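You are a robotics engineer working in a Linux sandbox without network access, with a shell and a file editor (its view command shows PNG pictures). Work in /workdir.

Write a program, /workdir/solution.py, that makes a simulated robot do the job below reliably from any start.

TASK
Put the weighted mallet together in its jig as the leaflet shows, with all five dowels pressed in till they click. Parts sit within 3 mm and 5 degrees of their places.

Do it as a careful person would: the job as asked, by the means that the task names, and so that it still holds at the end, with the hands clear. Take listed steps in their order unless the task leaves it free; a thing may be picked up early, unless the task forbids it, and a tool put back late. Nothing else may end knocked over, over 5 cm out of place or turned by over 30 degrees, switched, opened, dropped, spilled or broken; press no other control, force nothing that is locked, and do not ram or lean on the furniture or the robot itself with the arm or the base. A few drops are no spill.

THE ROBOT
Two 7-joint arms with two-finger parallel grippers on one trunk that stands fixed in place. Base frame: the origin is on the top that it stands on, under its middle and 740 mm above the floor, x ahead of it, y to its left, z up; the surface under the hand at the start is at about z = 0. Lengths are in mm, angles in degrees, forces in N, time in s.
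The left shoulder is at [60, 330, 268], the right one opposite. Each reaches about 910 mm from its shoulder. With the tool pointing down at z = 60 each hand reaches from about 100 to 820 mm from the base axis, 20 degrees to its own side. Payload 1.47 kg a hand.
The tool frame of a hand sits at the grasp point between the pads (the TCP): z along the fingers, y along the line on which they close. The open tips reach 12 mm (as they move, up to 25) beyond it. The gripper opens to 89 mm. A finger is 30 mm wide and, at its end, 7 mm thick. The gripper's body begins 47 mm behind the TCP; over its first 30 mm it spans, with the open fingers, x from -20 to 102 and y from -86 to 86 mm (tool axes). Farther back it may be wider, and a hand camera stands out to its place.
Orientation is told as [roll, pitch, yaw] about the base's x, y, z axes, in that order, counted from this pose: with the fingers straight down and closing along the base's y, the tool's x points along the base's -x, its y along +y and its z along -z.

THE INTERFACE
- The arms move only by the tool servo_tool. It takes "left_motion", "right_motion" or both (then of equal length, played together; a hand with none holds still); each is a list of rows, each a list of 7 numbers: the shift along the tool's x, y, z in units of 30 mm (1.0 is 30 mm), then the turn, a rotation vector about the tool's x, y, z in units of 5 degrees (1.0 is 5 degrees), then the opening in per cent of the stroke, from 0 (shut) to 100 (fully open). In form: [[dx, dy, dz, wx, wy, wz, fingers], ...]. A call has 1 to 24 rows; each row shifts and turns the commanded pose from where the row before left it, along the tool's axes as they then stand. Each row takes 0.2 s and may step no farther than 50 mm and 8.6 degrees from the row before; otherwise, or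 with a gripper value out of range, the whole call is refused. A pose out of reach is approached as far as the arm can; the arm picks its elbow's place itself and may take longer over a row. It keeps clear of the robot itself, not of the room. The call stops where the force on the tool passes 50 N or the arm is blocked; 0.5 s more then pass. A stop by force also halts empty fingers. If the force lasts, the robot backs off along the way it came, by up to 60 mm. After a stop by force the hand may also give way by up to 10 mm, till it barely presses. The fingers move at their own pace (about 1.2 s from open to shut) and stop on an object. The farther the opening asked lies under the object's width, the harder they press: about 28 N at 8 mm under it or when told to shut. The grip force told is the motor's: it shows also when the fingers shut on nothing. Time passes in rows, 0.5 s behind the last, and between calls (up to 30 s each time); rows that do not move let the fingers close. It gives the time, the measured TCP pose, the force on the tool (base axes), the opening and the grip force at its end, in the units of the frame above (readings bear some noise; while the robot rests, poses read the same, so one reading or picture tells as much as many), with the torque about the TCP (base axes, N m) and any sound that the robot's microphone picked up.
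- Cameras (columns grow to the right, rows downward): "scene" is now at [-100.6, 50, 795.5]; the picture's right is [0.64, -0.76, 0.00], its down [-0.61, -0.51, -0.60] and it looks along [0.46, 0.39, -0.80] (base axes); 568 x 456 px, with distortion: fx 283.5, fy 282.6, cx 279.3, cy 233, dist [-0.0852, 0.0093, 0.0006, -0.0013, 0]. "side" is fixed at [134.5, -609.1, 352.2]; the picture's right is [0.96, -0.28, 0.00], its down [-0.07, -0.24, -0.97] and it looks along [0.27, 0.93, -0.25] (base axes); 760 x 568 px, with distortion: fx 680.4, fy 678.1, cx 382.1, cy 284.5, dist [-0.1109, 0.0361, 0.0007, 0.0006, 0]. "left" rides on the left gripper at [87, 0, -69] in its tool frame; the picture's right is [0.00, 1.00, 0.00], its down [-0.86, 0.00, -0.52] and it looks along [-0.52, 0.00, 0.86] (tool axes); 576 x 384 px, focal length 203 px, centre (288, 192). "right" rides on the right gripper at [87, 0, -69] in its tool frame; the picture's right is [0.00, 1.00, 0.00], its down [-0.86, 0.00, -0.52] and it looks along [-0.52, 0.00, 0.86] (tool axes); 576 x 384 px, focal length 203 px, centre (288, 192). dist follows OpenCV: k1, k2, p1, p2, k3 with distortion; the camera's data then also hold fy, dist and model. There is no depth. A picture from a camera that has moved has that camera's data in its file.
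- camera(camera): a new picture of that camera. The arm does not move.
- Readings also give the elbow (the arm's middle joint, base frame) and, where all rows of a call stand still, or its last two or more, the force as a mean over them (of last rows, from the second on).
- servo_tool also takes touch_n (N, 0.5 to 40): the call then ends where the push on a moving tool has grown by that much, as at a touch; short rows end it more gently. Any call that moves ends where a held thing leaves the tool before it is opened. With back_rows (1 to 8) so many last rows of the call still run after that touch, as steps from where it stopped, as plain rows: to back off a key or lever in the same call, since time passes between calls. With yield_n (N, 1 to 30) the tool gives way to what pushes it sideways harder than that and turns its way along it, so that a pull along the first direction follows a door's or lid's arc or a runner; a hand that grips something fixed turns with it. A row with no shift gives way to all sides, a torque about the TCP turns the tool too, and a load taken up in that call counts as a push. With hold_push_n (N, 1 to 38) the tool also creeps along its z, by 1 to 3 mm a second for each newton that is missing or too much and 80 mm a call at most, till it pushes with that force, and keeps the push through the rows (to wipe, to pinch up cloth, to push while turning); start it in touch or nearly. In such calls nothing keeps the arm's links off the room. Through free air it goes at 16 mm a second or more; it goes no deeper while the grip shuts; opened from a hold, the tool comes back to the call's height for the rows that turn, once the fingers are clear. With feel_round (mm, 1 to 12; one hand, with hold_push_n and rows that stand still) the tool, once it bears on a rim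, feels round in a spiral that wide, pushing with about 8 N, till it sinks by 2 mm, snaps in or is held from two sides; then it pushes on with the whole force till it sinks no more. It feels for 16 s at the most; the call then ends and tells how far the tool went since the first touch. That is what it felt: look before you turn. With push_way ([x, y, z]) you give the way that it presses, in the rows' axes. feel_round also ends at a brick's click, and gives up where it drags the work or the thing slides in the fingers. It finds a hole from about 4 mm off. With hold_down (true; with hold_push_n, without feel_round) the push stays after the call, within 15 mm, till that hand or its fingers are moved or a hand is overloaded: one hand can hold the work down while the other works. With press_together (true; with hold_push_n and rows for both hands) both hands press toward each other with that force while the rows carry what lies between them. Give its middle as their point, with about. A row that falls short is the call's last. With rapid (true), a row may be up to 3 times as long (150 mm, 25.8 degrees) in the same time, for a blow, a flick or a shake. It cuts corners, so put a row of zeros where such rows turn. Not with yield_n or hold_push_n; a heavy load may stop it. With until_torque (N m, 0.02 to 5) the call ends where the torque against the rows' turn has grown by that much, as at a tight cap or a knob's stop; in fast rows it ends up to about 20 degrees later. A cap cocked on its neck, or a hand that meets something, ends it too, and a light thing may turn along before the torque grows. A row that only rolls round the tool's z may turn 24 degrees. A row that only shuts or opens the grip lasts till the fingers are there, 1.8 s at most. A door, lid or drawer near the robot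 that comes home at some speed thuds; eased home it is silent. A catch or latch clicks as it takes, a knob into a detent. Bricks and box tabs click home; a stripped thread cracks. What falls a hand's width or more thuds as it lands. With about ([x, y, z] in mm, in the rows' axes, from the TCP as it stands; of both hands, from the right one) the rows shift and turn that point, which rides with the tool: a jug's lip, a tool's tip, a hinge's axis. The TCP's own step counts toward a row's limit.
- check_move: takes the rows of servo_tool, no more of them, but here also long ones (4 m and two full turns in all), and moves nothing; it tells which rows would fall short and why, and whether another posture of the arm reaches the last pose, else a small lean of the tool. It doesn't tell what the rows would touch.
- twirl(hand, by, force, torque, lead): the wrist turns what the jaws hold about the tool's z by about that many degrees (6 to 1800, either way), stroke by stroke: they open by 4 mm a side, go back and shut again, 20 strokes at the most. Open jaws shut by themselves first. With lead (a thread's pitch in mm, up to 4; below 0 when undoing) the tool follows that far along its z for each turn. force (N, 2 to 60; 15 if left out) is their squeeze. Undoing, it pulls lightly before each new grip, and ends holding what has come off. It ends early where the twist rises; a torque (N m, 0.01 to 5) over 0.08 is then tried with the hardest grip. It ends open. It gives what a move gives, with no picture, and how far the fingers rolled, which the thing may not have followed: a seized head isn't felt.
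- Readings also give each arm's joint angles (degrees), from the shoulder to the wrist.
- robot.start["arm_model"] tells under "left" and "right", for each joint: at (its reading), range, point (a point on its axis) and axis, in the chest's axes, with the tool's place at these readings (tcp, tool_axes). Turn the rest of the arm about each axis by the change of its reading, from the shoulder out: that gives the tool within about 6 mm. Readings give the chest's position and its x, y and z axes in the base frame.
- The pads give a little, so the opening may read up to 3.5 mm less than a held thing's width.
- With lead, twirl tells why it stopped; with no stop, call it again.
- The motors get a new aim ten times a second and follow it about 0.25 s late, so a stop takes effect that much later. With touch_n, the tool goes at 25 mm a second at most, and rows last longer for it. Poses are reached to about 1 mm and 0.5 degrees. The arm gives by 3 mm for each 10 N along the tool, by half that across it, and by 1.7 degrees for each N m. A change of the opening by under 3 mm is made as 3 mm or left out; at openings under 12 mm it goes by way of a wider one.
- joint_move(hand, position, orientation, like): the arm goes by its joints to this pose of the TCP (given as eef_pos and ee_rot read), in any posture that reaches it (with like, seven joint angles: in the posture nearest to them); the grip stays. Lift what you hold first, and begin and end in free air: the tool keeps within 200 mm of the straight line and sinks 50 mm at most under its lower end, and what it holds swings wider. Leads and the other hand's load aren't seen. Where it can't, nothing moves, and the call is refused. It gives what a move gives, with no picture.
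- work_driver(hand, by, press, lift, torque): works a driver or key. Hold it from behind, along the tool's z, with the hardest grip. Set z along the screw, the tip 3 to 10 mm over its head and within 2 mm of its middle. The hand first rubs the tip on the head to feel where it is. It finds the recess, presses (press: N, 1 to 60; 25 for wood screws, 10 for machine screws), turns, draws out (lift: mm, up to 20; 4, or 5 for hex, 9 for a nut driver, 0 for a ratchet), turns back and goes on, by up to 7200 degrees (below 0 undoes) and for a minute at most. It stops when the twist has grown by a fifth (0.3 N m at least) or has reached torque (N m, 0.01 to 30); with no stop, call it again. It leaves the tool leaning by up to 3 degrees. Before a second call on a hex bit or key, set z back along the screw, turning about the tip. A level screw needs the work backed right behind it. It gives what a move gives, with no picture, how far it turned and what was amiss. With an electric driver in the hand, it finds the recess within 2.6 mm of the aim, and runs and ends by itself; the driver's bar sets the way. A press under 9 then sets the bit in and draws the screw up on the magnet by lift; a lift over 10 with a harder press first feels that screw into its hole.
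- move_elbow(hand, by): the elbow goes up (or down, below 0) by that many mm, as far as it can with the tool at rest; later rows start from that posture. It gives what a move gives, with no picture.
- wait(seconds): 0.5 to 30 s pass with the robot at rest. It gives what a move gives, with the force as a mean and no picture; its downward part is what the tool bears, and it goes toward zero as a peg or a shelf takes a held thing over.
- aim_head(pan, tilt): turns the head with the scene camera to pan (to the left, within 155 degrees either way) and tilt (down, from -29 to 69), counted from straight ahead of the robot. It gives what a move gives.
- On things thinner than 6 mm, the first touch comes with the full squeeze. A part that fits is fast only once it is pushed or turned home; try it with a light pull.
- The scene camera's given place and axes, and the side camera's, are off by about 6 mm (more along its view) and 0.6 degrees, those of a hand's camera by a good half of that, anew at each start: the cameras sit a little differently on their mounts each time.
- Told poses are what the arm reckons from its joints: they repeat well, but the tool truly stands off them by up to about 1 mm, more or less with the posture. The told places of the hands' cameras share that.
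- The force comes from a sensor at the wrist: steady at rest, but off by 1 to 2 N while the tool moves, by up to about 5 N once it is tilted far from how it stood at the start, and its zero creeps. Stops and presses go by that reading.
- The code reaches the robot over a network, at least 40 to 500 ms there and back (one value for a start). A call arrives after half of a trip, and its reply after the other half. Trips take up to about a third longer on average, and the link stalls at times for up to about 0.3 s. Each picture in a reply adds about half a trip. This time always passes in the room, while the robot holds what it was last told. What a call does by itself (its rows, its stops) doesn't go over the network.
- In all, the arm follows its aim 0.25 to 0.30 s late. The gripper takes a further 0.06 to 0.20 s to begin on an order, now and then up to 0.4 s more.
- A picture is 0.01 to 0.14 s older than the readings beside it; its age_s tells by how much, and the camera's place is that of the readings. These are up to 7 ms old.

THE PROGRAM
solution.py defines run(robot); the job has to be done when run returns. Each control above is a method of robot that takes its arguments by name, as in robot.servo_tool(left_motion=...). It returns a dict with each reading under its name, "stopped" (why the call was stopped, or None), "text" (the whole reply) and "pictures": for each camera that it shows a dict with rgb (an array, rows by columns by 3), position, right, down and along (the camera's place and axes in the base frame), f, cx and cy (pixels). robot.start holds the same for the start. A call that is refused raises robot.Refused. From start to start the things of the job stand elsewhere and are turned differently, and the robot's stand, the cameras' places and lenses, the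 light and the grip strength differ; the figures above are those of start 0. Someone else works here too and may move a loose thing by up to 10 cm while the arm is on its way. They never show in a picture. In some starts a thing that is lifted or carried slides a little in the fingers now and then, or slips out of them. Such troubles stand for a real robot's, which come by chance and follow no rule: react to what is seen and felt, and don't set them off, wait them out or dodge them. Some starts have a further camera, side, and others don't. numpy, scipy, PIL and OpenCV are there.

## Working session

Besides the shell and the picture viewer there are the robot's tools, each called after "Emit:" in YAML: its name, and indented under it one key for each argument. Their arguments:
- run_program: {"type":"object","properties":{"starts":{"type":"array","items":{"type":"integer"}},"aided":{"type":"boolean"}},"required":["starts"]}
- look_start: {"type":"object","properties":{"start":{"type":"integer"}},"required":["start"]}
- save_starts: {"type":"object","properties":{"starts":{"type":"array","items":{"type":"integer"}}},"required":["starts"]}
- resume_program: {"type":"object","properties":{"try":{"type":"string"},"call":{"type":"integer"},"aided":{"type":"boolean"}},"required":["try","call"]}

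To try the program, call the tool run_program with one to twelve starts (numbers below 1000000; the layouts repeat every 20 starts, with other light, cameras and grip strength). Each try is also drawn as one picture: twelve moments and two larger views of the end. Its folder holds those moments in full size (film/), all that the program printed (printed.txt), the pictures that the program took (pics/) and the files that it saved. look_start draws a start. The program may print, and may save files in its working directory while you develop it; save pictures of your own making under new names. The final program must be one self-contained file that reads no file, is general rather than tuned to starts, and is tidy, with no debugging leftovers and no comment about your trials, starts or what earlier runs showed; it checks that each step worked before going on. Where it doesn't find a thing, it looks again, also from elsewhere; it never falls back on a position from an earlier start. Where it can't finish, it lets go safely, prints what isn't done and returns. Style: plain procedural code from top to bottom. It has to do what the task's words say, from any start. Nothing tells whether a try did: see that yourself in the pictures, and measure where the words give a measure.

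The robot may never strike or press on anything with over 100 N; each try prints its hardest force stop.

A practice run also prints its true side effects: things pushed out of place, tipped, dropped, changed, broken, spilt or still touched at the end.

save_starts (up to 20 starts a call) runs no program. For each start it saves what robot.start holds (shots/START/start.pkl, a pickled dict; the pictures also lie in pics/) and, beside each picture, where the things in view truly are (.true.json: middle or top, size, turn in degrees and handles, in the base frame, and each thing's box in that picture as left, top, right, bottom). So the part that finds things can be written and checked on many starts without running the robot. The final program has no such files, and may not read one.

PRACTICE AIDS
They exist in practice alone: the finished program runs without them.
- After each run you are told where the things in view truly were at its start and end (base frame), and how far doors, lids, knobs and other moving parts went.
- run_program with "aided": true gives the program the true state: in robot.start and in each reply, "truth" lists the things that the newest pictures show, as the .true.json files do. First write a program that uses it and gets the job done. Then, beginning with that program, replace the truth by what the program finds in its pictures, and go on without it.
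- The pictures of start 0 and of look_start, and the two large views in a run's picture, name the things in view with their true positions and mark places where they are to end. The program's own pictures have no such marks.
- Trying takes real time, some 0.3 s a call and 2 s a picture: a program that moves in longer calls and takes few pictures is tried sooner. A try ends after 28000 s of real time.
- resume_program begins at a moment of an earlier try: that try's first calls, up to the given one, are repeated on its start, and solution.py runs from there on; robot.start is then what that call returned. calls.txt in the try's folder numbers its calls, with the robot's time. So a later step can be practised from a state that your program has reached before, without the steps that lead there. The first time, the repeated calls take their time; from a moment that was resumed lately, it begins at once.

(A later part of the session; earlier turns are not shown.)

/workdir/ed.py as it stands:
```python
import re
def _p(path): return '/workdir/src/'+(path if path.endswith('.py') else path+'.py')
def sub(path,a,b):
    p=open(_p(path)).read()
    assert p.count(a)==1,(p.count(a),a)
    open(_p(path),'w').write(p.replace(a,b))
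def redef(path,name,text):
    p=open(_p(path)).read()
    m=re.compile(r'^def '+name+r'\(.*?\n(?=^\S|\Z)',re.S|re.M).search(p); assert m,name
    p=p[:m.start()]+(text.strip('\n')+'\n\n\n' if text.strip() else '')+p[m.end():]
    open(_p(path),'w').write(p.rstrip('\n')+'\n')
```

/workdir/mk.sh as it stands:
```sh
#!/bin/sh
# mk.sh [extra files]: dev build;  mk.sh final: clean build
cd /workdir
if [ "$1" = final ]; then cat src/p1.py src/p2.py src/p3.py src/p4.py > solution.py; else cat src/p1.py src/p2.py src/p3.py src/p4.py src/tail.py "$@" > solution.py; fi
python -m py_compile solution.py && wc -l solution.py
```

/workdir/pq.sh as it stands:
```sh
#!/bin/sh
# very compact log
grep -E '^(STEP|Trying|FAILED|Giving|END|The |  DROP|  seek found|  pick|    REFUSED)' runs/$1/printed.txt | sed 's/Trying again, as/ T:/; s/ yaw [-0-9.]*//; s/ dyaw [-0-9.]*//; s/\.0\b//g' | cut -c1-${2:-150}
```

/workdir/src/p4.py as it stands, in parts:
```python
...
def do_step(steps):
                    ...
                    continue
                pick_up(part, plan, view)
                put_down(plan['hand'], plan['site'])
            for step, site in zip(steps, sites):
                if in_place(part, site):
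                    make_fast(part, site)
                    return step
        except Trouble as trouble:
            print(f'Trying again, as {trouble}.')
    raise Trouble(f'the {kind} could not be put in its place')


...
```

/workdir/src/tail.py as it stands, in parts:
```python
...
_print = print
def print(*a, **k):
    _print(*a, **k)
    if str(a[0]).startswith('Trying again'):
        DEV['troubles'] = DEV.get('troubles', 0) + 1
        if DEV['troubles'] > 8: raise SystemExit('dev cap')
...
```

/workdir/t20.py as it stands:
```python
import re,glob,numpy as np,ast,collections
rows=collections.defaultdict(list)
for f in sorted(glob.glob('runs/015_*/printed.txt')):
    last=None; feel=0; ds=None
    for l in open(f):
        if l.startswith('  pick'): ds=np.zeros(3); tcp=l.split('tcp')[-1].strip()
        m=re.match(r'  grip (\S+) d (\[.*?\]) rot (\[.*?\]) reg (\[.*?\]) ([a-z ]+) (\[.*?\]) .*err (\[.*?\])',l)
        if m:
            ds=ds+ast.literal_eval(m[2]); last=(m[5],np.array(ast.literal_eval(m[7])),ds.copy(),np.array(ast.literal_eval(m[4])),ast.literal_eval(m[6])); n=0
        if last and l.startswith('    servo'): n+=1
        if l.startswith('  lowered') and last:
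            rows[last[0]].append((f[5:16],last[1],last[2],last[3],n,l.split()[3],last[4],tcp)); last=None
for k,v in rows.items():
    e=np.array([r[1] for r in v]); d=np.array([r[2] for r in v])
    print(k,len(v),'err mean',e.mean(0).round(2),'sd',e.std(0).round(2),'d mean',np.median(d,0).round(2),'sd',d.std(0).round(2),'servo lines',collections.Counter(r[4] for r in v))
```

```bash
cd /workdir; for f in runs/0*/printed.txt; do awk -v f=$f '/DROP/{d=1} /slipped out/{ if(!d){s=1; print f, $0} d=0; next} s&&/seek /{print "    ", substr($0,1,110); if (/seek found/) s=0}' $f; done | sed 's/runs.//; s/.printed.txt//; s/Trying again, as//' | head -50; echo; grep -h -E "grip .* d \[[-0-9.]*, [-0-9.]*, ([3-9]|1[0-9])\.[0-9]\]" runs/01*/printed.txt | cut -c1-120
```

```text
006_start1  the marked cheek slipped out of the fingers.
       seek marked cheek [254.8, 421.1, 91.6] yaw 138.1 tilt 0.3 | err [-1.2, -0.9, 82.6] dyaw 0.1 ttilt 0
       seek found marked cheek [255.4, 421.4, 9.3] yaw 138.5 tilt 0.4 | err [0.4, 0.4, 0.3] dyaw 0.5 ttilt 0
007_start0  the marked cheek slipped out of the fingers.
       seek marked cheek [167.5, 525.2, 91.7] yaw 111.6 tilt 0.0 | err [-0.5, -0.8, 82.7] dyaw -0.4 ttilt 0
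       seek found marked cheek [168.4, 526.1, 9.6] yaw 110.6 tilt 0.0 | err [0.4, 0.1, 0.6] dyaw 0.6 ttilt 0
007_start1  the marked cheek slipped out of the fingers.
       seek marked cheek [464.6, 150.5, 42.7] yaw -179.7 tilt 0.2 | err [0.6, -0.5, -48.3] dyaw 0.3 ttilt 0
       seek marked cheek [464.6, 150.5, 42.7] yaw -179.7 tilt 0.2 | err [-0.4, 0.5, 25.7] dyaw 0.3 ttilt 0
       seek marked cheek [464.6, 150.5, 42.7] yaw -179.7 tilt 0.2 | err [-0.4, 0.5, 25.7] dyaw 0.3 ttilt 0
       seek marked cheek [464.6, 150.5, 42.7] yaw -179.7 tilt 0.2 | err [-0.4, 0.5, 25.7] dyaw 0.3 ttilt 0
       seek marked cheek [464.6, 150.5, 42.7] yaw -179.7 tilt 0.2 | err [-0.4, 0.5, 25.7] dyaw 0.3 ttilt 0
       seek marked cheek [464.6, 150.5, 42.7] yaw -179.7 tilt 0.2 | err [-0.4, 0.5, 25.7] dyaw 0.3 ttilt 0
       seek marked cheek [464.6, 150.5, 42.7] yaw -179.7 tilt 0.2 | err [-0.4, 0.5, 25.7] dyaw 0.3 ttilt 0
       seek marked cheek [464.6, 150.5, 42.7] yaw -179.7 tilt 0.2 | err [-0.4, 0.5, 25.7] dyaw 0.3 ttilt 0
       seek marked cheek [464.6, 150.5, 42.7] yaw -179.7 tilt 0.2 | err [-0.4, 0.5, 25.7] dyaw 0.3 ttilt 0
       seek marked cheek [464.6, 150.5, 42.7] yaw -179.7 tilt 0.2 | err [-0.4, 0.5, 25.7] dyaw 0.3 ttilt 0
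       seek marked cheek [464.6, 150.5, 42.7] yaw -179.7 tilt 0.2 | err [-0.4, 0.5, 25.7] dyaw 0.3 ttilt 0
008_start0  the dowel slipped out of the fingers.
       seek dowel [451.2, 110.5, 103.6] yaw 0.1 tilt 0.3 | err [-0.8, -1.5, 72.6] ttilt 0 [433s]
       seek dowel [451.2, 110.5, 103.6] yaw 0.1 tilt 0.3 | err [-0.8, -1.5, 72.6] ttilt 0 [658s]
       seek found dowel [260.7, 259.0, 26.1] yaw -88.8 tilt 94.5 | err [-185.3, -32.0, -11.9] ttilt 0
008_start1  the handle slipped out of the fingers.
       seek handle [348.2, 281.8, 86.0] yaw -0.9 tilt 0.2 | err [0.2, -0.2, 75.0] dyaw 0.1 ttilt 0 [411s]
       seek found handle [349.6, 290.9, 10.0] yaw 3.7 tilt 0.9 | err [0.6, -0.1, -1.0] dyaw -0.3 ttilt 0
009_start2     raise Trouble(f"the {thing['kind']} slipped out of the fingers")
009_start2 <run_path>.Trouble: the block slipped out of the fingers
011_start1  the marked cheek slipped out of the fingers.
       seek marked cheek [463.6, 150.2, 90.5] yaw -179.7 tilt 0.1 | err [36.6, -98.8, 60.5] dyaw 13.3 ttilt 4 [126s
       seek found marked cheek [456.4, 152.0, 25.0] yaw 6.3 tilt 0.0 | err [0.4, -0.0, 0.0] dyaw 0.3 ttilt 0
011_start2  the dowel slipped out of the fingers.
       seek dowel [341.3, 170.8, 43.2] yaw 89.6 tilt 0.2 | err [-2.7, 1.8, -9.8] ttilt 7 [1417s]
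       seek found dowel [345.3, 276.5, 21.0] yaw 98.1 tilt 90.0 | err [-0.7, -0.5, 0.0] ttilt 90
012_start25  the marked cheek slipped out of the fingers.
       seek marked cheek [368.4, 97.7, 93.6] yaw 142.1 tilt 0.2 | err [63.4, -3.3, 68.6] dyaw 52.1 ttilt 0 [183s]
       seek found marked cheek [340.0, 101.1, 25.0] yaw 134.5 tilt 0.0 | err [-0.0, 1.1, 0.0] dyaw -0.5 ttilt 0
013_start14  the block slipped out of the fingers.
       seek block [176.7, -146.4, 93.1] yaw 144.8 tilt 0.3 | err [-0.3, -0.4, 82.1] dyaw -0.2 ttilt 0 [497s]
       seek found block [180.0, -140.8, 11.0] yaw 144.5 tilt 0.0 | err [-0.0, 0.2, 0.0] dyaw -0.5 ttilt 0
013_start14  the block slipped out of the fingers.
       seek block [523.2, 48.2, 93.4] yaw 158.8 tilt 0.1 | err [-0.8, -0.8, 82.4] dyaw -0.2 ttilt 0 [593s]
       seek found block [524.8, 50.1, 11.0] yaw 158.5 tilt 0.0 | err [-0.2, 0.1, 0.0] dyaw -0.5 ttilt 0
013_start14  the block slipped out of the fingers.
       seek block [524.4, 50.8, 89.0] yaw 158.8 tilt 0.1 | err [-0.6, 0.8, 78.0] dyaw -0.2 ttilt 0 [660s]
       seek found block [526.3, 49.1, 11.0] yaw 159.3 tilt 0.0 | err [0.3, 0.1, 0.0] dyaw 0.3 ttilt 0

  grip 0.70 d [-0.5, 0.1, 3.3] rot [0.0, -3.2, -0.0] reg [0.0, 0.3, 0.2] block [465.5, 108.6, 89.8] yaw -179.7 tilt 3.1 
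  grip 0.76 d [0.8, 0.0, 3.2] rot [0.0, 5.7, 0.0] reg [0.0, 0.4, -0.0] dowel [343.6, 70.4, 52.7] yaw 89.9 tilt 5.7 | err
  grip 0.77 d [-0.7, -0.1, 5.7] rot [-0.1, 0.2, 0.1] reg [0.3, 0.1, -0.2] block [416.8, 61.2, 87.4] yaw 179.8 tilt 0.2 |
```

```bash
cd /workdir; cp -r src bak/src_d; python - <<'EOF'
from ed import *
sub('tail',"""    _print(*a, **k)
    if str(a[0]).startswith('Trying again'):""","""    with open('log.txt', 'a') as f: _print(*a, file=f)
    if str(a[0]).startswith(('Trying', 'Giving', 'The ', 'END', 'STOP', 'FAILED')): _print(*a, **k)
    if str(a[0]).startswith('Trying again'):""")
EOF
sed -i 's/printed.txt/log.txt/' pq.sh t20.py; ./mk.sh
```

```text
1749 solution.py
```

Emit:
run_program:
  starts: [100,101,102,103,104,106,107,110,111,112,113,114]
  aided: true

```text
start 100: the program ran to its end; ended at 344 s after 198 calls; force stops 0; side effects: none; picture: runs/016_start100/film.png
truly, at the start (base frame, mm): marked cheek middle [168.0, 526.0, 9.0], turned 22.0 degrees; mallet handle middle [319.0, 396.0, 11.0], turned -91.0 degrees; red cheek middle [543.0, 465.0, 9.0], turned -174.0 degrees; core block middle [228.0, 48.0, 11.0], turned -129.0 degrees; brass weight middle [168.0, 139.0, 11.0], turned -4.0 degrees; core block middle [334.0, -29.0, 11.0], turned 80.0 degrees; brass weight middle [517.0, 70.0, 11.0], turned 36.0 degrees; dowel middle [308.0, 112.0, 31.0], turned -90.0 degrees; dowel middle [344.0, 68.0, 31.0], turned -90.0 degrees; dowel middle [380.0, 112.0, 31.0], turned -90.0 degrees; dowel middle [416.0, 68.0, 31.0], turned -90.0 degrees; dowel middle [452.0, 112.0, 31.0], turned -90.0 degrees; vice screw middle [376.0, -151.0, 18.0], turned -89.0 degrees; leaflet middle [669.0, 187.0, 133.0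], turned -92.0 degrees; vice screw middle [376.0, -221.0, 18.0], turned -91.0 degrees; vice screw middle [376.0, -286.0, 18.0], turned -88.0 degrees
truly, at the end (base frame, mm): marked cheek middle [464.0, 250.0, 17.0], turned 90.0 degrees; mallet handle middle [319.0, 396.0, 11.0], turned -91.0 degrees; red cheek middle [543.0, 465.0, 9.0], turned -174.0 degrees; core block middle [228.0, 48.0, 11.0], turned -129.0 degrees; brass weight middle [168.0, 139.0, 11.0], turned -4.0 degrees; core block middle [334.0, -29.0, 11.0], turned 80.0 degrees; brass weight middle [517.0, 70.0, 11.0], turned 36.0 degrees; dowel middle [308.0, 112.0, 31.0], turned -90.0 degrees; dowel middle [445.0, 291.0, 40.0], turned -91.0 degrees; dowel middle [380.0, 112.0, 31.0], turned -90.0 degrees; dowel middle [416.0, 68.0, 31.0], turned -90.0 degrees; dowel middle [452.0, 112.0, 31.0], turned -90.0 degrees; leaflet middle [669.0, 187.0, 133.0], turned -92.0 degrees; vice screw middle [376.0, -151.0, 18.0], turned -89.0 degrees; vice screw middle [376.0, -286.0, 18.0], turned -88.0 degrees; vice screw middle [376.0, -221.0, 18.0], turned -91.0 degrees
Trying again, as the dowel is not where it was.
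Trying again, as the dowel was not found.
STOP dev cap
END [344s] real 582 looks 45

start 101: the program ran to its end; ended at 664 s after 470 calls; force stops 0; side effects: none; picture: runs/016_start101/film.png
truly, at the start (base frame, mm): marked cheek middle [256.0, 422.0, 9.0], turned -132.0 degrees; mallet handle middle [349.0, 281.0, 11.0], turned -91.0 degrees; red cheek middle [411.0, 411.0, 9.0], turned -54.0 degrees; core block middle [209.0, -153.0, 11.0], turned -171.0 degrees; brass weight middle [369.0, -91.0, 11.0], turned 90.0 degrees; core block middle [233.0, 0.0, 11.0], turned 3.0 degrees; brass weight middle [366.0, -155.0, 11.0], turned 89.0 degrees; dowel middle [308.0, 12.0, 31.0], turned -90.0 degrees; dowel middle [344.0, -32.0, 31.0], turned -90.0 degrees; dowel middle [380.0, 12.0, 31.0], turned -90.0 degrees; dowel middle [416.0, -32.0, 31.0], turned -90.0 degrees; dowel middle [452.0, 12.0, 31.0], turned -90.0 degrees; vice screw middle [376.0, -251.0, 18.0], turned -89.0 degrees; vice screw middle [376.0, -321.0, 18.0], turned -91.0 degrees; vice screw middle [376.0, -386.0, 18.0], turned -88.0 degrees; leaflet middle [669.0, 73.0, 133.0], turned -87.0 degrees
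truly, at the end (base frame, mm): marked cheek middle [465.0, 150.0, 17.0], turned -90.0 degrees; mallet handle middle [370.0, 150.0, 37.0], turned -90.0 degrees; red cheek middle [465.0, 150.0, 57.0], turned 90.0 degrees; core block middle [465.0, 192.0, 37.0], turned -90.0 degrees; brass weight middle [465.0, 110.0, 37.0], turned 91.0 degrees; core block middle [465.0, 110.0, 37.0], turned 90.0 degrees; brass weight middle [464.0, 192.0, 37.0], turned 76.0 degrees; dowel middle [445.0, 191.0, 39.0], turned -99.0 degrees; dowel middle [446.0, 109.0, 39.0], turned -91.0 degrees; dowel middle [465.0, 150.0, 39.0], turned -90.0 degrees; dowel middle [484.0, 191.0, 39.0], turned -90.0 degrees; dowel middle [485.0, 109.0, 39.0], turned -89.0 degrees; leaflet middle [669.0, 73.0, 133.0], turned -87.0 degrees; vice screw middle [376.0, -386.0, 18.0], turned -88.0 degrees; vice screw middle [376.0, -321.0, 18.0], turned -91.0 degrees; vice screw middle [376.0, -251.0, 18.0], turned -89.0 degrees
The mallet is put together.
END [664s] real 520 looks 65

start 102: the program ran to its end; ended at 837 s after 477 calls; force stops 0; side effects: none; picture: runs/016_start102/film.png
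truly, at the start (base frame, mm): marked cheek middle [121.0, 613.0, 9.0], turned -130.0 degrees; mallet handle middle [261.0, 489.0, 11.0], turned -85.0 degrees; red cheek middle [396.0, 596.0, 9.0], turned 153.0 degrees; core block middle [264.0, 105.0, 11.0], turned -23.0 degrees; brass weight middle [223.0, 196.0, 11.0], turned 105.0 degrees; core block middle [458.0, 67.0, 11.0], turned 140.0 degrees; brass weight middle [501.0, 252.0, 11.0], turned 93.0 degrees; dowel middle [308.0, 212.0, 31.0], turned -90.0 degrees; dowel middle [344.0, 168.0, 31.0], turned -90.0 degrees; dowel middle [380.0, 212.0, 31.0], turned -90.0 degrees; dowel middle [416.0, 168.0, 31.0], turned -90.0 degrees; dowel middle [452.0, 212.0, 31.0], turned -90.0 degrees; vice screw middle [376.0, -51.0, 18.0], turned -89.0 degrees; vice screw middle [376.0, -121.0, 18.0], turned -91.0 degrees; vice screw middle [376.0, -186.0, 18.0], turned -88.0 degrees; leaflet middle [663.0, 420.0, 133.0], turned -94.0 degrees
truly, at the end (base frame, mm): marked cheek middle [464.0, 351.0, 17.0], turned -90.0 degrees; mallet handle middle [370.0, 351.0, 37.0], turned -90.0 degrees; red cheek middle [463.0, 352.0, 57.0], turned -90.0 degrees; core block middle [464.0, 392.0, 37.0], turned 90.0 degrees; brass weight middle [464.0, 392.0, 37.0], turned 100.0 degrees; core block middle [463.0, 310.0, 37.0], turned -91.0 degrees; brass weight middle [464.0, 310.0, 37.0], turned -175.0 degrees; dowel middle [444.0, 392.0, 39.0], turned -79.0 degrees; dowel middle [444.0, 310.0, 39.0], turned -78.0 degrees; dowel middle [464.0, 351.0, 39.0], turned -79.0 degrees; dowel middle [483.0, 392.0, 39.0], turned -53.0 degrees; dowel middle [483.0, 310.0, 39.0], turned -79.0 degrees; leaflet middle [663.0, 420.0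, 133.0], turned -94.0 degrees; padauk socket knob middle [365.0, -532.0, 17.0], turned -68.0 degrees; vice screw middle [376.0, -186.0, 18.0], turned -88.0 degrees; walnut socket knob middle [365.0, -668.0, 17.0], turned -79.0 degrees
Trying again, as the red cheek slipped out of the fingers.
The mallet is put together.
END [837s] real 636 looks 72

start 103: the program ran to its end; ended at 301 s after 173 calls; force stops 0; side effects: none; picture: runs/016_start103/film.png
truly, at the start (base frame, mm): marked cheek middle [136.0, 576.0, 9.0], turned 6.0 degrees; mallet handle middle [374.0, 549.0, 11.0], turned -93.0 degrees; red cheek middle [321.0, 681.0, 9.0], turned -101.0 degrees; core block middle [278.0, 67.0, 11.0], turned -166.0 degrees; brass weight middle [169.0, 205.0, 11.0], turned 49.0 degrees; core block middle [464.0, 273.0, 11.0], turned 68.0 degrees; brass weight middle [443.0, 99.0, 11.0], turned -22.0 degrees; dowel middle [258.0, 262.0, 31.0], turned -90.0 degrees; dowel middle [294.0, 218.0, 31.0], turned -90.0 degrees; dowel middle [330.0, 262.0, 31.0], turned -90.0 degrees; dowel middle [366.0, 218.0, 31.0], turned -90.0 degrees; dowel middle [402.0, 262.0, 31.0], turned -90.0 degrees; leaflet middle [620.0, 422.0, 133.0], turned -90.0 degrees; vice screw middle [326.0, -1.0, 18.0], turned -89.0 degrees; vice screw middle [326.0, -71.0, 18.0], turned -91.0 degrees; vice screw middle [326.0, -136.0, 18.0], turned -88.0 degrees
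truly, at the end (base frame, mm): marked cheek middle [415.0, 401.0, 17.0], turned 90.0 degrees; mallet handle middle [374.0, 549.0, 11.0], turned -93.0 degrees; red cheek middle [321.0, 681.0, 9.0], turned -101.0 degrees; core block middle [278.0, 67.0, 11.0], turned -166.0 degrees; brass weight middle [169.0, 205.0, 11.0], turned 49.0 degrees; core block middle [464.0, 273.0, 11.0], turned 68.0 degrees; brass weight middle [443.0, 99.0, 11.0], turned -22.0 degrees; dowel middle [258.0, 262.0, 31.0], turned -90.0 degrees; dowel middle [294.0, 218.0, 31.0], turned -90.0 degrees; dowel middle [330.0, 262.0, 31.0], turned -90.0 degrees; dowel middle [366.0, 218.0, 31.0], turned -90.0 degrees; dowel middle [402.0, 262.0, 31.0], turned -90.0 degrees; padauk socket knob middle [315.0, -482.0, 17.0], turned -68.0 degrees; walnut socket knob middle [315.0, -618.0, 17.0], turned -79.0 degrees; leaflet middle [624.0, -310.0, 133.0], turned -90.0 degrees; vice screw middle [326.0, -136.0, 18.0], turned -88.0 degrees
Trying again, as the fingers met something on their way down to the marked cheek.
Trying again, as the dowel is not where it was.
Trying again, as the dowel was not found.
STOP dev cap
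END [301s] real 567 looks 44

start 104: the program ran to its end; ended at 724 s after 473 calls; force stops 0; side effects: none; picture: runs/016_start104/film.png
truly, at the start (base frame, mm): marked cheek middle [287.0, 393.0, 9.0], turned -144.0 degrees; mallet handle middle [347.0, 280.0, 11.0], turned -86.0 degrees; red cheek middle [443.0, 397.0, 9.0], turned -131.0 degrees; core block middle [246.0, -87.0, 11.0], turned 91.0 degrees; brass weight middle [80.0, -61.0, 11.0], turned 179.0 degrees; core block middle [520.0, -142.0, 11.0], turned -114.0 degrees; brass weight middle [165.0, -65.0, 11.0], turned 107.0 degrees; dowel middle [308.0, 12.0, 31.0], turned -90.0 degrees; dowel middle [344.0, -32.0, 31.0], turned -90.0 degrees; dowel middle [380.0, 12.0, 31.0], turned -90.0 degrees; dowel middle [416.0, -32.0, 31.0], turned -90.0 degrees; dowel middle [452.0, 12.0, 31.0], turned -90.0 degrees; vice screw middle [376.0, -251.0, 18.0], turned -89.0 degrees; leaflet middle [656.0, 132.0, 133.0], turned -92.0 degrees; vice screw middle [376.0, -321.0, 18.0], turned -91.0 degrees; vice screw middle [376.0, -386.0, 18.0], turned -88.0 degrees
truly, at the end (base frame, mm): marked cheek middle [465.0, 149.0, 17.0], turned -90.0 degrees; mallet handle middle [370.0, 149.0, 37.0], turned -90.0 degrees; red cheek middle [466.0, 150.0, 57.0], turned -90.0 degrees; core block middle [465.0, 190.0, 37.0], turned -90.0 degrees; brass weight middle [465.0, 190.0, 37.0], turned 178.0 degrees; core block middle [466.0, 109.0, 37.0], turned -90.0 degrees; brass weight middle [465.0, 109.0, 37.0], turned 100.0 degrees; dowel middle [446.0, 190.0, 39.0], turned -89.0 degrees; dowel middle [446.0, 109.0, 38.0], turned -81.0 degrees; dowel middle [465.0, 149.0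, 38.0], turned -80.0 degrees; dowel middle [485.0, 190.0, 39.0], turned -78.0 degrees; dowel middle [485.0, 108.0, 39.0], turned -91.0 degrees; leaflet middle [656.0, 132.0, 133.0], turned -92.0 degrees; vice screw middle [376.0, -386.0, 18.0], turned -88.0 degrees; vice screw middle [376.0, -321.0, 18.0], turned -91.0 degrees; vice screw middle [376.0, -251.0, 18.0], turned -89.0 degrees
The mallet is put together.
END [724s] real 601 looks 62

start 106: the program ran to its end; ended at 790 s after 457 calls; force stops 0; side effects: none; picture: runs/016_start106/film.png
truly, at the start (base frame, mm): marked cheek middle [193.0, 530.0, 9.0], turned 15.0 degrees; mallet handle middle [183.0, 254.0, 11.0], turned 0.0 degrees; red cheek middle [369.0, 561.0, 9.0], turned 12.0 degrees; core block middle [324.0, 72.0, 11.0], turned 101.0 degrees; brass weight middle [247.0, 67.0, 11.0], turned -114.0 degrees; core block middle [438.0, 51.0, 11.0], turned -131.0 degrees; brass weight middle [238.0, 247.0, 11.0], turned 61.0 degrees; dowel middle [308.0, 212.0, 31.0], turned -90.0 degrees; dowel middle [344.0, 168.0, 31.0], turned -90.0 degrees; dowel middle [380.0, 212.0, 31.0], turned -90.0 degrees; dowel middle [416.0, 168.0, 31.0], turned -90.0 degrees; dowel middle [452.0, 212.0, 31.0], turned -90.0 degrees; vice screw middle [376.0, -51.0, 18.0], turned -89.0 degrees; vice screw middle [376.0, -121.0, 18.0], turned -91.0 degrees; leaflet middle [639.0, 284.0, 133.0], turned -93.0 degrees; vice screw middle [376.0, -186.0, 18.0], turned -88.0 degrees
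truly, at the end (base frame, mm): marked cheek middle [465.0, 351.0, 17.0], turned 90.0 degrees; mallet handle middle [370.0, 350.0, 37.0], turned -90.0 degrees; red cheek middle [465.0, 350.0, 57.0], turned 90.0 degrees; core block middle [465.0, 392.0, 37.0], turned -90.0 degrees; brass weight middle [464.0, 310.0, 37.0], turned -115.0 degrees; core block middle [464.0, 310.0, 37.0], turned -90.0 degrees; brass weight middle [465.0, 392.0, 37.0], turned 145.0 degrees; dowel middle [445.0, 392.0, 38.0], turned -78.0 degrees; dowel middle [445.0, 310.0, 39.0], turned -90.0 degrees; dowel middle [465.0, 351.0, 38.0], turned -79.0 degrees; dowel middle [484.0, 392.0, 39.0], turned -88.0 degrees; dowel middle [484.0, 310.0, 38.0], turned -79.0 degrees; leaflet middle [639.0, 284.0, 133.0], turned -93.0 degrees; padauk socket knob middle [365.0, -532.0, 17.0], turned -68.0 degrees; vice screw middle [376.0, -186.0, 18.0], turned -88.0 degrees; walnut socket knob middle [365.0, -668.0, 17.0], turned -79.0 degrees
The mallet is put together.
END [789s] real 576 looks 66

start 107: the program ran to its end; ended at 901 s after 487 calls; force stops 0; side effects: none; picture: runs/016_start107/film.png
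truly, at the start (base frame, mm): marked cheek middle [137.0, 528.0, 9.0], turned -58.0 degrees; mallet handle middle [411.0, 512.0, 11.0], turned -98.0 degrees; red cheek middle [400.0, 635.0, 9.0], turned -125.0 degrees; core block middle [181.0, 236.0, 11.0], turned 92.0 degrees; brass weight middle [501.0, 210.0, 11.0], turned -10.0 degrees; core block middle [292.0, 100.0, 11.0], turned 126.0 degrees; brass weight middle [182.0, 36.0, 11.0], turned -40.0 degrees; dowel middle [308.0, 212.0, 31.0], turned -90.0 degrees; dowel middle [344.0, 168.0, 31.0], turned -90.0 degrees; dowel middle [380.0, 212.0, 31.0], turned -90.0 degrees; dowel middle [416.0, 168.0, 31.0], turned -90.0 degrees; dowel middle [452.0, 212.0, 31.0], turned -90.0 degrees; vice screw middle [376.0, -51.0, 18.0], turned -89.0 degrees; vice screw middle [376.0, -121.0, 18.0], turned -91.0 degrees; vice screw middle [376.0, -186.0, 18.0], turned -88.0 degrees; leaflet middle [672.0, 414.0, 133.0], turned -88.0 degrees
truly, at the end (base frame, mm): marked cheek middle [465.0, 350.0, 17.0], turned 90.0 degrees; mallet handle middle [370.0, 350.0, 37.0], turned -90.0 degrees; red cheek middle [465.0, 350.0, 57.0], turned -90.0 degrees; core block middle [465.0, 391.0, 37.0], turned -90.0 degrees; brass weight middle [465.0, 310.0, 37.0], turned -14.0 degrees; core block middle [466.0, 309.0, 37.0], turned -89.0 degrees; brass weight middle [465.0, 391.0, 37.0], turned -31.0 degrees; dowel middle [445.0, 391.0, 39.0], turned -77.0 degrees; dowel middle [446.0, 309.0, 39.0], turned -100.0 degrees; dowel middle [465.0, 350.0, 38.0], turned -76.0 degrees; dowel middle [484.0, 391.0, 39.0], turned -90.0 degrees; dowel middle [485.0, 309.0, 39.0], turned -88.0 degrees; leaflet middle [672.0, 414.0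, 133.0], turned -88.0 degrees; padauk socket knob middle [365.0, -532.0, 17.0], turned -68.0 degrees; vice screw middle [376.0, -186.0, 18.0], turned -88.0 degrees; walnut socket knob middle [365.0, -668.0, 17.0], turned -79.0 degrees
Trying again, as the red cheek slipped out of the fingers.
The mallet is put together.
END [900s] real 623 looks 71

start 110: the program ran to its end; ended at 887 s after 511 calls; force stops 0; side effects: none; picture: runs/016_start110/film.png
truly, at the start (base frame, mm): marked cheek middle [179.0, 460.0, 9.0], turned 136.0 degrees; mallet handle middle [337.0, 290.0, 11.0], turned -96.0 degrees; red cheek middle [422.0, 415.0, 9.0], turned 172.0 degrees; core block middle [177.0, 19.0, 11.0], turned -156.0 degrees; brass weight middle [255.0, -14.0, 11.0], turned -154.0 degrees; core block middle [399.0, -130.0, 11.0], turned -163.0 degrees; brass weight middle [334.0, 52.0, 11.0], turned 176.0 degrees; dowel middle [308.0, 12.0, 31.0], turned -90.0 degrees; dowel middle [344.0, -32.0, 31.0], turned -90.0 degrees; dowel middle [380.0, 12.0, 31.0], turned -90.0 degrees; dowel middle [416.0, -32.0, 31.0], turned -90.0 degrees; dowel middle [452.0, 12.0, 31.0], turned -90.0 degrees; leaflet middle [658.0, 231.0, 133.0], turned -86.0 degrees; vice screw middle [376.0, -251.0, 18.0], turned -89.0 degrees; vice screw middle [376.0, -321.0, 18.0], turned -91.0 degrees
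truly, at the end (base frame, mm): marked cheek middle [465.0, 150.0, 17.0], turned -90.0 degrees; mallet handle middle [371.0, 151.0, 37.0], turned -90.0 degrees; red cheek middle [465.0, 151.0, 57.0], turned -90.0 degrees; core block middle [465.0, 191.0, 37.0], turned 90.0 degrees; brass weight middle [464.0, 191.0, 37.0], turned -150.0 degrees; core block middle [465.0, 109.0, 37.0], turned -90.0 degrees; brass weight middle [466.0, 109.0, 37.0], turned -100.0 degrees; dowel middle [445.0, 191.0, 39.0], turned -79.0 degrees; dowel middle [446.0, 109.0, 39.0], turned -78.0 degrees; dowel middle [465.0, 150.0, 38.0], turned -79.0 degrees; dowel middle [484.0, 191.0, 39.0], turned -90.0 degrees; dowel middle [485.0, 109.0, 39.0], turned -78.0 degrees; leaflet middle [658.0, 231.0, 133.0], turned -86.0 degrees; vice screw middle [376.0, -386.0, 18.0], turned -88.0 degrees; vice screw middle [376.0, -321.0, 18.0], turned -91.0 degrees; vice screw middle [376.0, -251.0, 18.0], turned -89.0 degrees
Trying again, as the block slipped out of the fingers.
The mallet is put together.
END [887s] real 663 looks 75

start 111: the program ran to its end; ended at 715 s after 471 calls; force stops 0; side effects: none; picture: runs/016_start111/film.png
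truly, at the start (base frame, mm): marked cheek middle [174.0, 608.0, 9.0], turned 135.0 degrees; mallet handle middle [393.0, 511.0, 11.0], turned -102.0 degrees; red cheek middle [446.0, 664.0, 9.0], turned 130.0 degrees; core block middle [185.0, 236.0, 11.0], turned 16.0 degrees; brass weight middle [433.0, 97.0, 11.0], turned 23.0 degrees; core block middle [571.0, 101.0, 11.0], turned 58.0 degrees; brass weight middle [270.0, 237.0, 11.0], turned -111.0 degrees; dowel middle [308.0, 212.0, 31.0], turned -90.0 degrees; dowel middle [344.0, 168.0, 31.0], turned -90.0 degrees; dowel middle [380.0, 212.0, 31.0], turned -90.0 degrees; dowel middle [416.0, 168.0, 31.0], turned -90.0 degrees; dowel middle [452.0, 212.0, 31.0], turned -90.0 degrees; vice screw middle [376.0, -51.0, 18.0], turned -89.0 degrees; vice screw middle [376.0, -121.0, 18.0], turned -91.0 degrees; leaflet middle [664.0, 427.0, 133.0], turned -86.0 degrees; vice screw middle [376.0, -186.0, 18.0], turned -88.0 degrees
truly, at the end (base frame, mm): marked cheek middle [465.0, 350.0, 17.0], turned -90.0 degrees; mallet handle middle [371.0, 350.0, 37.0], turned -90.0 degrees; red cheek middle [465.0, 350.0, 57.0], turned -90.0 degrees; core block middle [465.0, 392.0, 37.0], turned 90.0 degrees; brass weight middle [465.0, 310.0, 37.0], turned 25.0 degrees; core block middle [465.0, 309.0, 37.0], turned 90.0 degrees; brass weight middle [465.0, 392.0, 37.0], turned -110.0 degrees; dowel middle [446.0, 391.0, 39.0], turned -79.0 degrees; dowel middle [446.0, 309.0, 39.0], turned -89.0 degrees; dowel middle [465.0, 350.0, 39.0], turned -88.0 degrees; dowel middle [485.0, 391.0, 39.0], turned -76.0 degrees; dowel middle [485.0, 309.0, 39.0], turned -89.0 degrees; leaflet middle [664.0, 427.0, 133.0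], turned -86.0 degrees; padauk socket knob middle [365.0, -532.0, 17.0], turned -68.0 degrees; vice screw middle [376.0, -186.0, 18.0], turned -88.0 degrees; walnut socket knob middle [365.0, -668.0, 17.0], turned -79.0 degrees
The mallet is put together.
END [715s] real 533 looks 61

start 112: the program ran to its end; ended at 796 s after 446 calls; force stops 0; side effects: none; picture: runs/016_start112/film.png
truly, at the start (base frame, mm): marked cheek middle [240.0, 547.0, 9.0], turned -49.0 degrees; mallet handle middle [298.0, 385.0, 11.0], turned -84.0 degrees; red cheek middle [441.0, 514.0, 9.0], turned -94.0 degrees; core block middle [385.0, -67.0, 11.0], turned 37.0 degrees; brass weight middle [479.0, 33.0, 11.0], turned -133.0 degrees; core block middle [508.0, -72.0, 11.0], turned -50.0 degrees; brass weight middle [252.0, -37.0, 11.0], turned 69.0 degrees; dowel middle [308.0, 112.0, 31.0], turned -90.0 degrees; dowel middle [344.0, 68.0, 31.0], turned -90.0 degrees; dowel middle [380.0, 112.0, 31.0], turned -90.0 degrees; dowel middle [416.0, 68.0, 31.0], turned -90.0 degrees; dowel middle [452.0, 112.0, 31.0], turned -90.0 degrees; vice screw middle [376.0, -151.0, 18.0], turned -89.0 degrees; leaflet middle [662.0, 256.0, 133.0], turned -94.0 degrees; vice screw middle [376.0, -221.0, 18.0], turned -91.0 degrees; vice screw middle [376.0, -286.0, 18.0], turned -88.0 degrees
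truly, at the end (base frame, mm): marked cheek middle [465.0, 251.0, 17.0], turned 90.0 degrees; mallet handle middle [370.0, 251.0, 37.0], turned -90.0 degrees; red cheek middle [465.0, 250.0, 57.0], turned -90.0 degrees; core block middle [465.0, 291.0, 37.0], turned 90.0 degrees; brass weight middle [466.0, 210.0, 37.0], turned -85.0 degrees; core block middle [465.0, 210.0, 37.0], turned 90.0 degrees; brass weight middle [465.0, 292.0, 37.0], turned 75.0 degrees; dowel middle [445.0, 292.0, 38.0], turned -78.0 degrees; dowel middle [445.0, 210.0, 38.0], turned -78.0 degrees; dowel middle [465.0, 251.0, 39.0], turned -90.0 degrees; dowel middle [484.0, 292.0, 38.0], turned -80.0 degrees; dowel middle [484.0, 210.0, 38.0], turned -81.0 degrees; leaflet middle [662.0, 256.0, 133.0], turned -94.0 degrees; vice screw middle [376.0, -286.0, 18.0], turned -88.0 degrees; vice screw middle [376.0, -221.0, 18.0], turned -91.0 degrees; padauk socket knob middle [365.0, -632.0, 17.0], turned -68.0 degrees
The mallet is put together.
END [796s] real 573 looks 63

start 113: the program ran to its end; ended at 721 s after 507 calls; force stops 0; side effects: none; picture: runs/016_start113/film.png
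truly, at the start (base frame, mm): marked cheek middle [247.0, 364.0, 9.0], turned -82.0 degrees; mallet handle middle [306.0, 241.0, 11.0], turned -89.0 degrees; red cheek middle [463.0, 385.0, 9.0], turned -163.0 degrees; core block middle [132.0, -4.0, 11.0], turned -144.0 degrees; brass weight middle [512.0, -186.0, 11.0], turned 65.0 degrees; core block middle [417.0, -209.0, 11.0], turned 116.0 degrees; brass weight middle [166.0, -256.0, 11.0], turned 8.0 degrees; dowel middle [258.0, -38.0, 31.0], turned -90.0 degrees; dowel middle [294.0, -82.0, 31.0], turned -90.0 degrees; dowel middle [330.0, -38.0, 31.0], turned -90.0 degrees; dowel middle [366.0, -82.0, 31.0], turned -90.0 degrees; dowel middle [402.0, -38.0, 31.0], turned -90.0 degrees; leaflet middle [615.0, 82.0, 133.0], turned -90.0 degrees; vice screw middle [326.0, -301.0, 18.0], turned -89.0 degrees; vice screw middle [326.0, -371.0, 18.0], turned -91.0 degrees
truly, at the end (base frame, mm): marked cheek middle [415.0, 100.0, 17.0], turned 90.0 degrees; mallet handle middle [320.0, 100.0, 37.0], turned -90.0 degrees; red cheek middle [415.0, 100.0, 57.0], turned -90.0 degrees; core block middle [415.0, 141.0, 37.0], turned -90.0 degrees; brass weight middle [414.0, 60.0, 37.0], turned 62.0 degrees; core block middle [414.0, 60.0, 37.0], turned -90.0 degrees; brass weight middle [415.0, 141.0, 37.0], turned -30.0 degrees; dowel middle [395.0, 142.0, 39.0], turned -93.0 degrees; dowel middle [395.0, 60.0, 39.0], turned -92.0 degrees; dowel middle [415.0, 100.0, 39.0], turned -90.0 degrees; dowel middle [434.0, 141.0, 39.0], turned -90.0 degrees; dowel middle [434.0, 59.0, 39.0], turned -73.0 degrees; leaflet middle [615.0, 82.0, 133.0], turned -90.0 degrees; vice screw middle [326.0, -436.0, 18.0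], turned -88.0 degrees; vice screw middle [326.0, -371.0, 18.0], turned -91.0 degrees; vice screw middle [326.0, -301.0, 18.0], turned -89.0 degrees
The mallet is put together.
END [721s] real 631 looks 67

start 114: the program ran to its end; ended at 676 s after 469 calls; force stops 0; side effects: none; picture: runs/016_start114/film.png
truly, at the start (base frame, mm): marked cheek middle [176.0, 264.0, 9.0], turned -105.0 degrees; mallet handle middle [459.0, 423.0, 11.0], turned -168.0 degrees; red cheek middle [282.0, 452.0, 9.0], turned 130.0 degrees; core block middle [177.0, -146.0, 11.0], turned 55.0 degrees; brass weight middle [525.0, -129.0, 11.0], turned 6.0 degrees; core block middle [524.0, 49.0, 11.0], turned -111.0 degrees; brass weight middle [183.0, 31.0, 11.0], turned -138.0 degrees; dowel middle [308.0, 62.0, 31.0], turned -90.0 degrees; dowel middle [344.0, 18.0, 31.0], turned -90.0 degrees; dowel middle [380.0, 62.0, 31.0], turned -90.0 degrees; dowel middle [416.0, 18.0, 31.0], turned -90.0 degrees; dowel middle [452.0, 62.0, 31.0], turned -90.0 degrees; vice screw middle [376.0, -201.0, 18.0], turned -89.0 degrees; vice screw middle [376.0, -271.0, 18.0], turned -91.0 degrees; vice screw middle [376.0, -336.0, 18.0], turned -88.0 degrees; leaflet middle [678.0, 189.0, 133.0], turned -89.0 degrees
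truly, at the end (base frame, mm): marked cheek middle [466.0, 201.0, 17.0], turned -90.0 degrees; mallet handle middle [371.0, 200.0, 37.0], turned -90.0 degrees; red cheek middle [465.0, 201.0, 57.0], turned -90.0 degrees; core block middle [465.0, 242.0, 37.0], turned 90.0 degrees; brass weight middle [466.0, 159.0, 37.0], turned 15.0 degrees; core block middle [466.0, 160.0, 37.0], turned -90.0 degrees; brass weight middle [466.0, 242.0, 37.0], turned -140.0 degrees; dowel middle [446.0, 242.0, 38.0], turned -78.0 degrees; dowel middle [446.0, 160.0, 39.0], turned -90.0 degrees; dowel middle [466.0, 201.0, 38.0], turned -77.0 degrees; dowel middle [485.0, 242.0, 39.0], turned -91.0 degrees; dowel middle [485.0, 160.0, 38.0], turned -79.0 degrees; leaflet middle [678.0, 189.0, 133.0], turned -89.0 degrees; vice screw middle [376.0, -336.0, 18.0], turned -88.0 degrees; vice screw middle [376.0, -271.0, 18.0], turned -91.0 degrees; vice screw middle [376.0, -201.0, 18.0], turned -89.0 degrees
The mallet is put together.
END [676s] real 539 looks 67
```

```bash
cd /workdir && ./pq.sh 016_start100 220 | tail -50; echo ------; ./pq.sh 016_start103 220 | tail -50
```

```text
STEP ('marked cheek', 0, 0) [48s] real 125
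  pick left final head 22 tilt 0 w 58+12 tcp [0, 0, 27.1]
STEP ('dowel', -19.5, 41) [100s] real 155
  pick left final head 0 tilt 0 w 10+12 tcp [0, 0, 58]
STEP ('dowel', -19.5, -41) [158s] real 186
 T: the dowel is not where it was.
 T: the dowel was not found.
END [344s] real 582 looks 45
------
STEP ('marked cheek', 0, 0) [47s] real 133
  pick left final head 6 tilt 0 w 58+12 tcp [0, 0, 27.1]
 T: the fingers met something on their way down to the marked cheek.
  pick left final head 12 tilt 0 w 58+12 tcp [0, 0, 27.1]
STEP ('dowel', -19.5, 41) [112s] real 161
 T: the dowel is not where it was.
 T: the dowel was not found.
END [301s] real 567 looks 44
```

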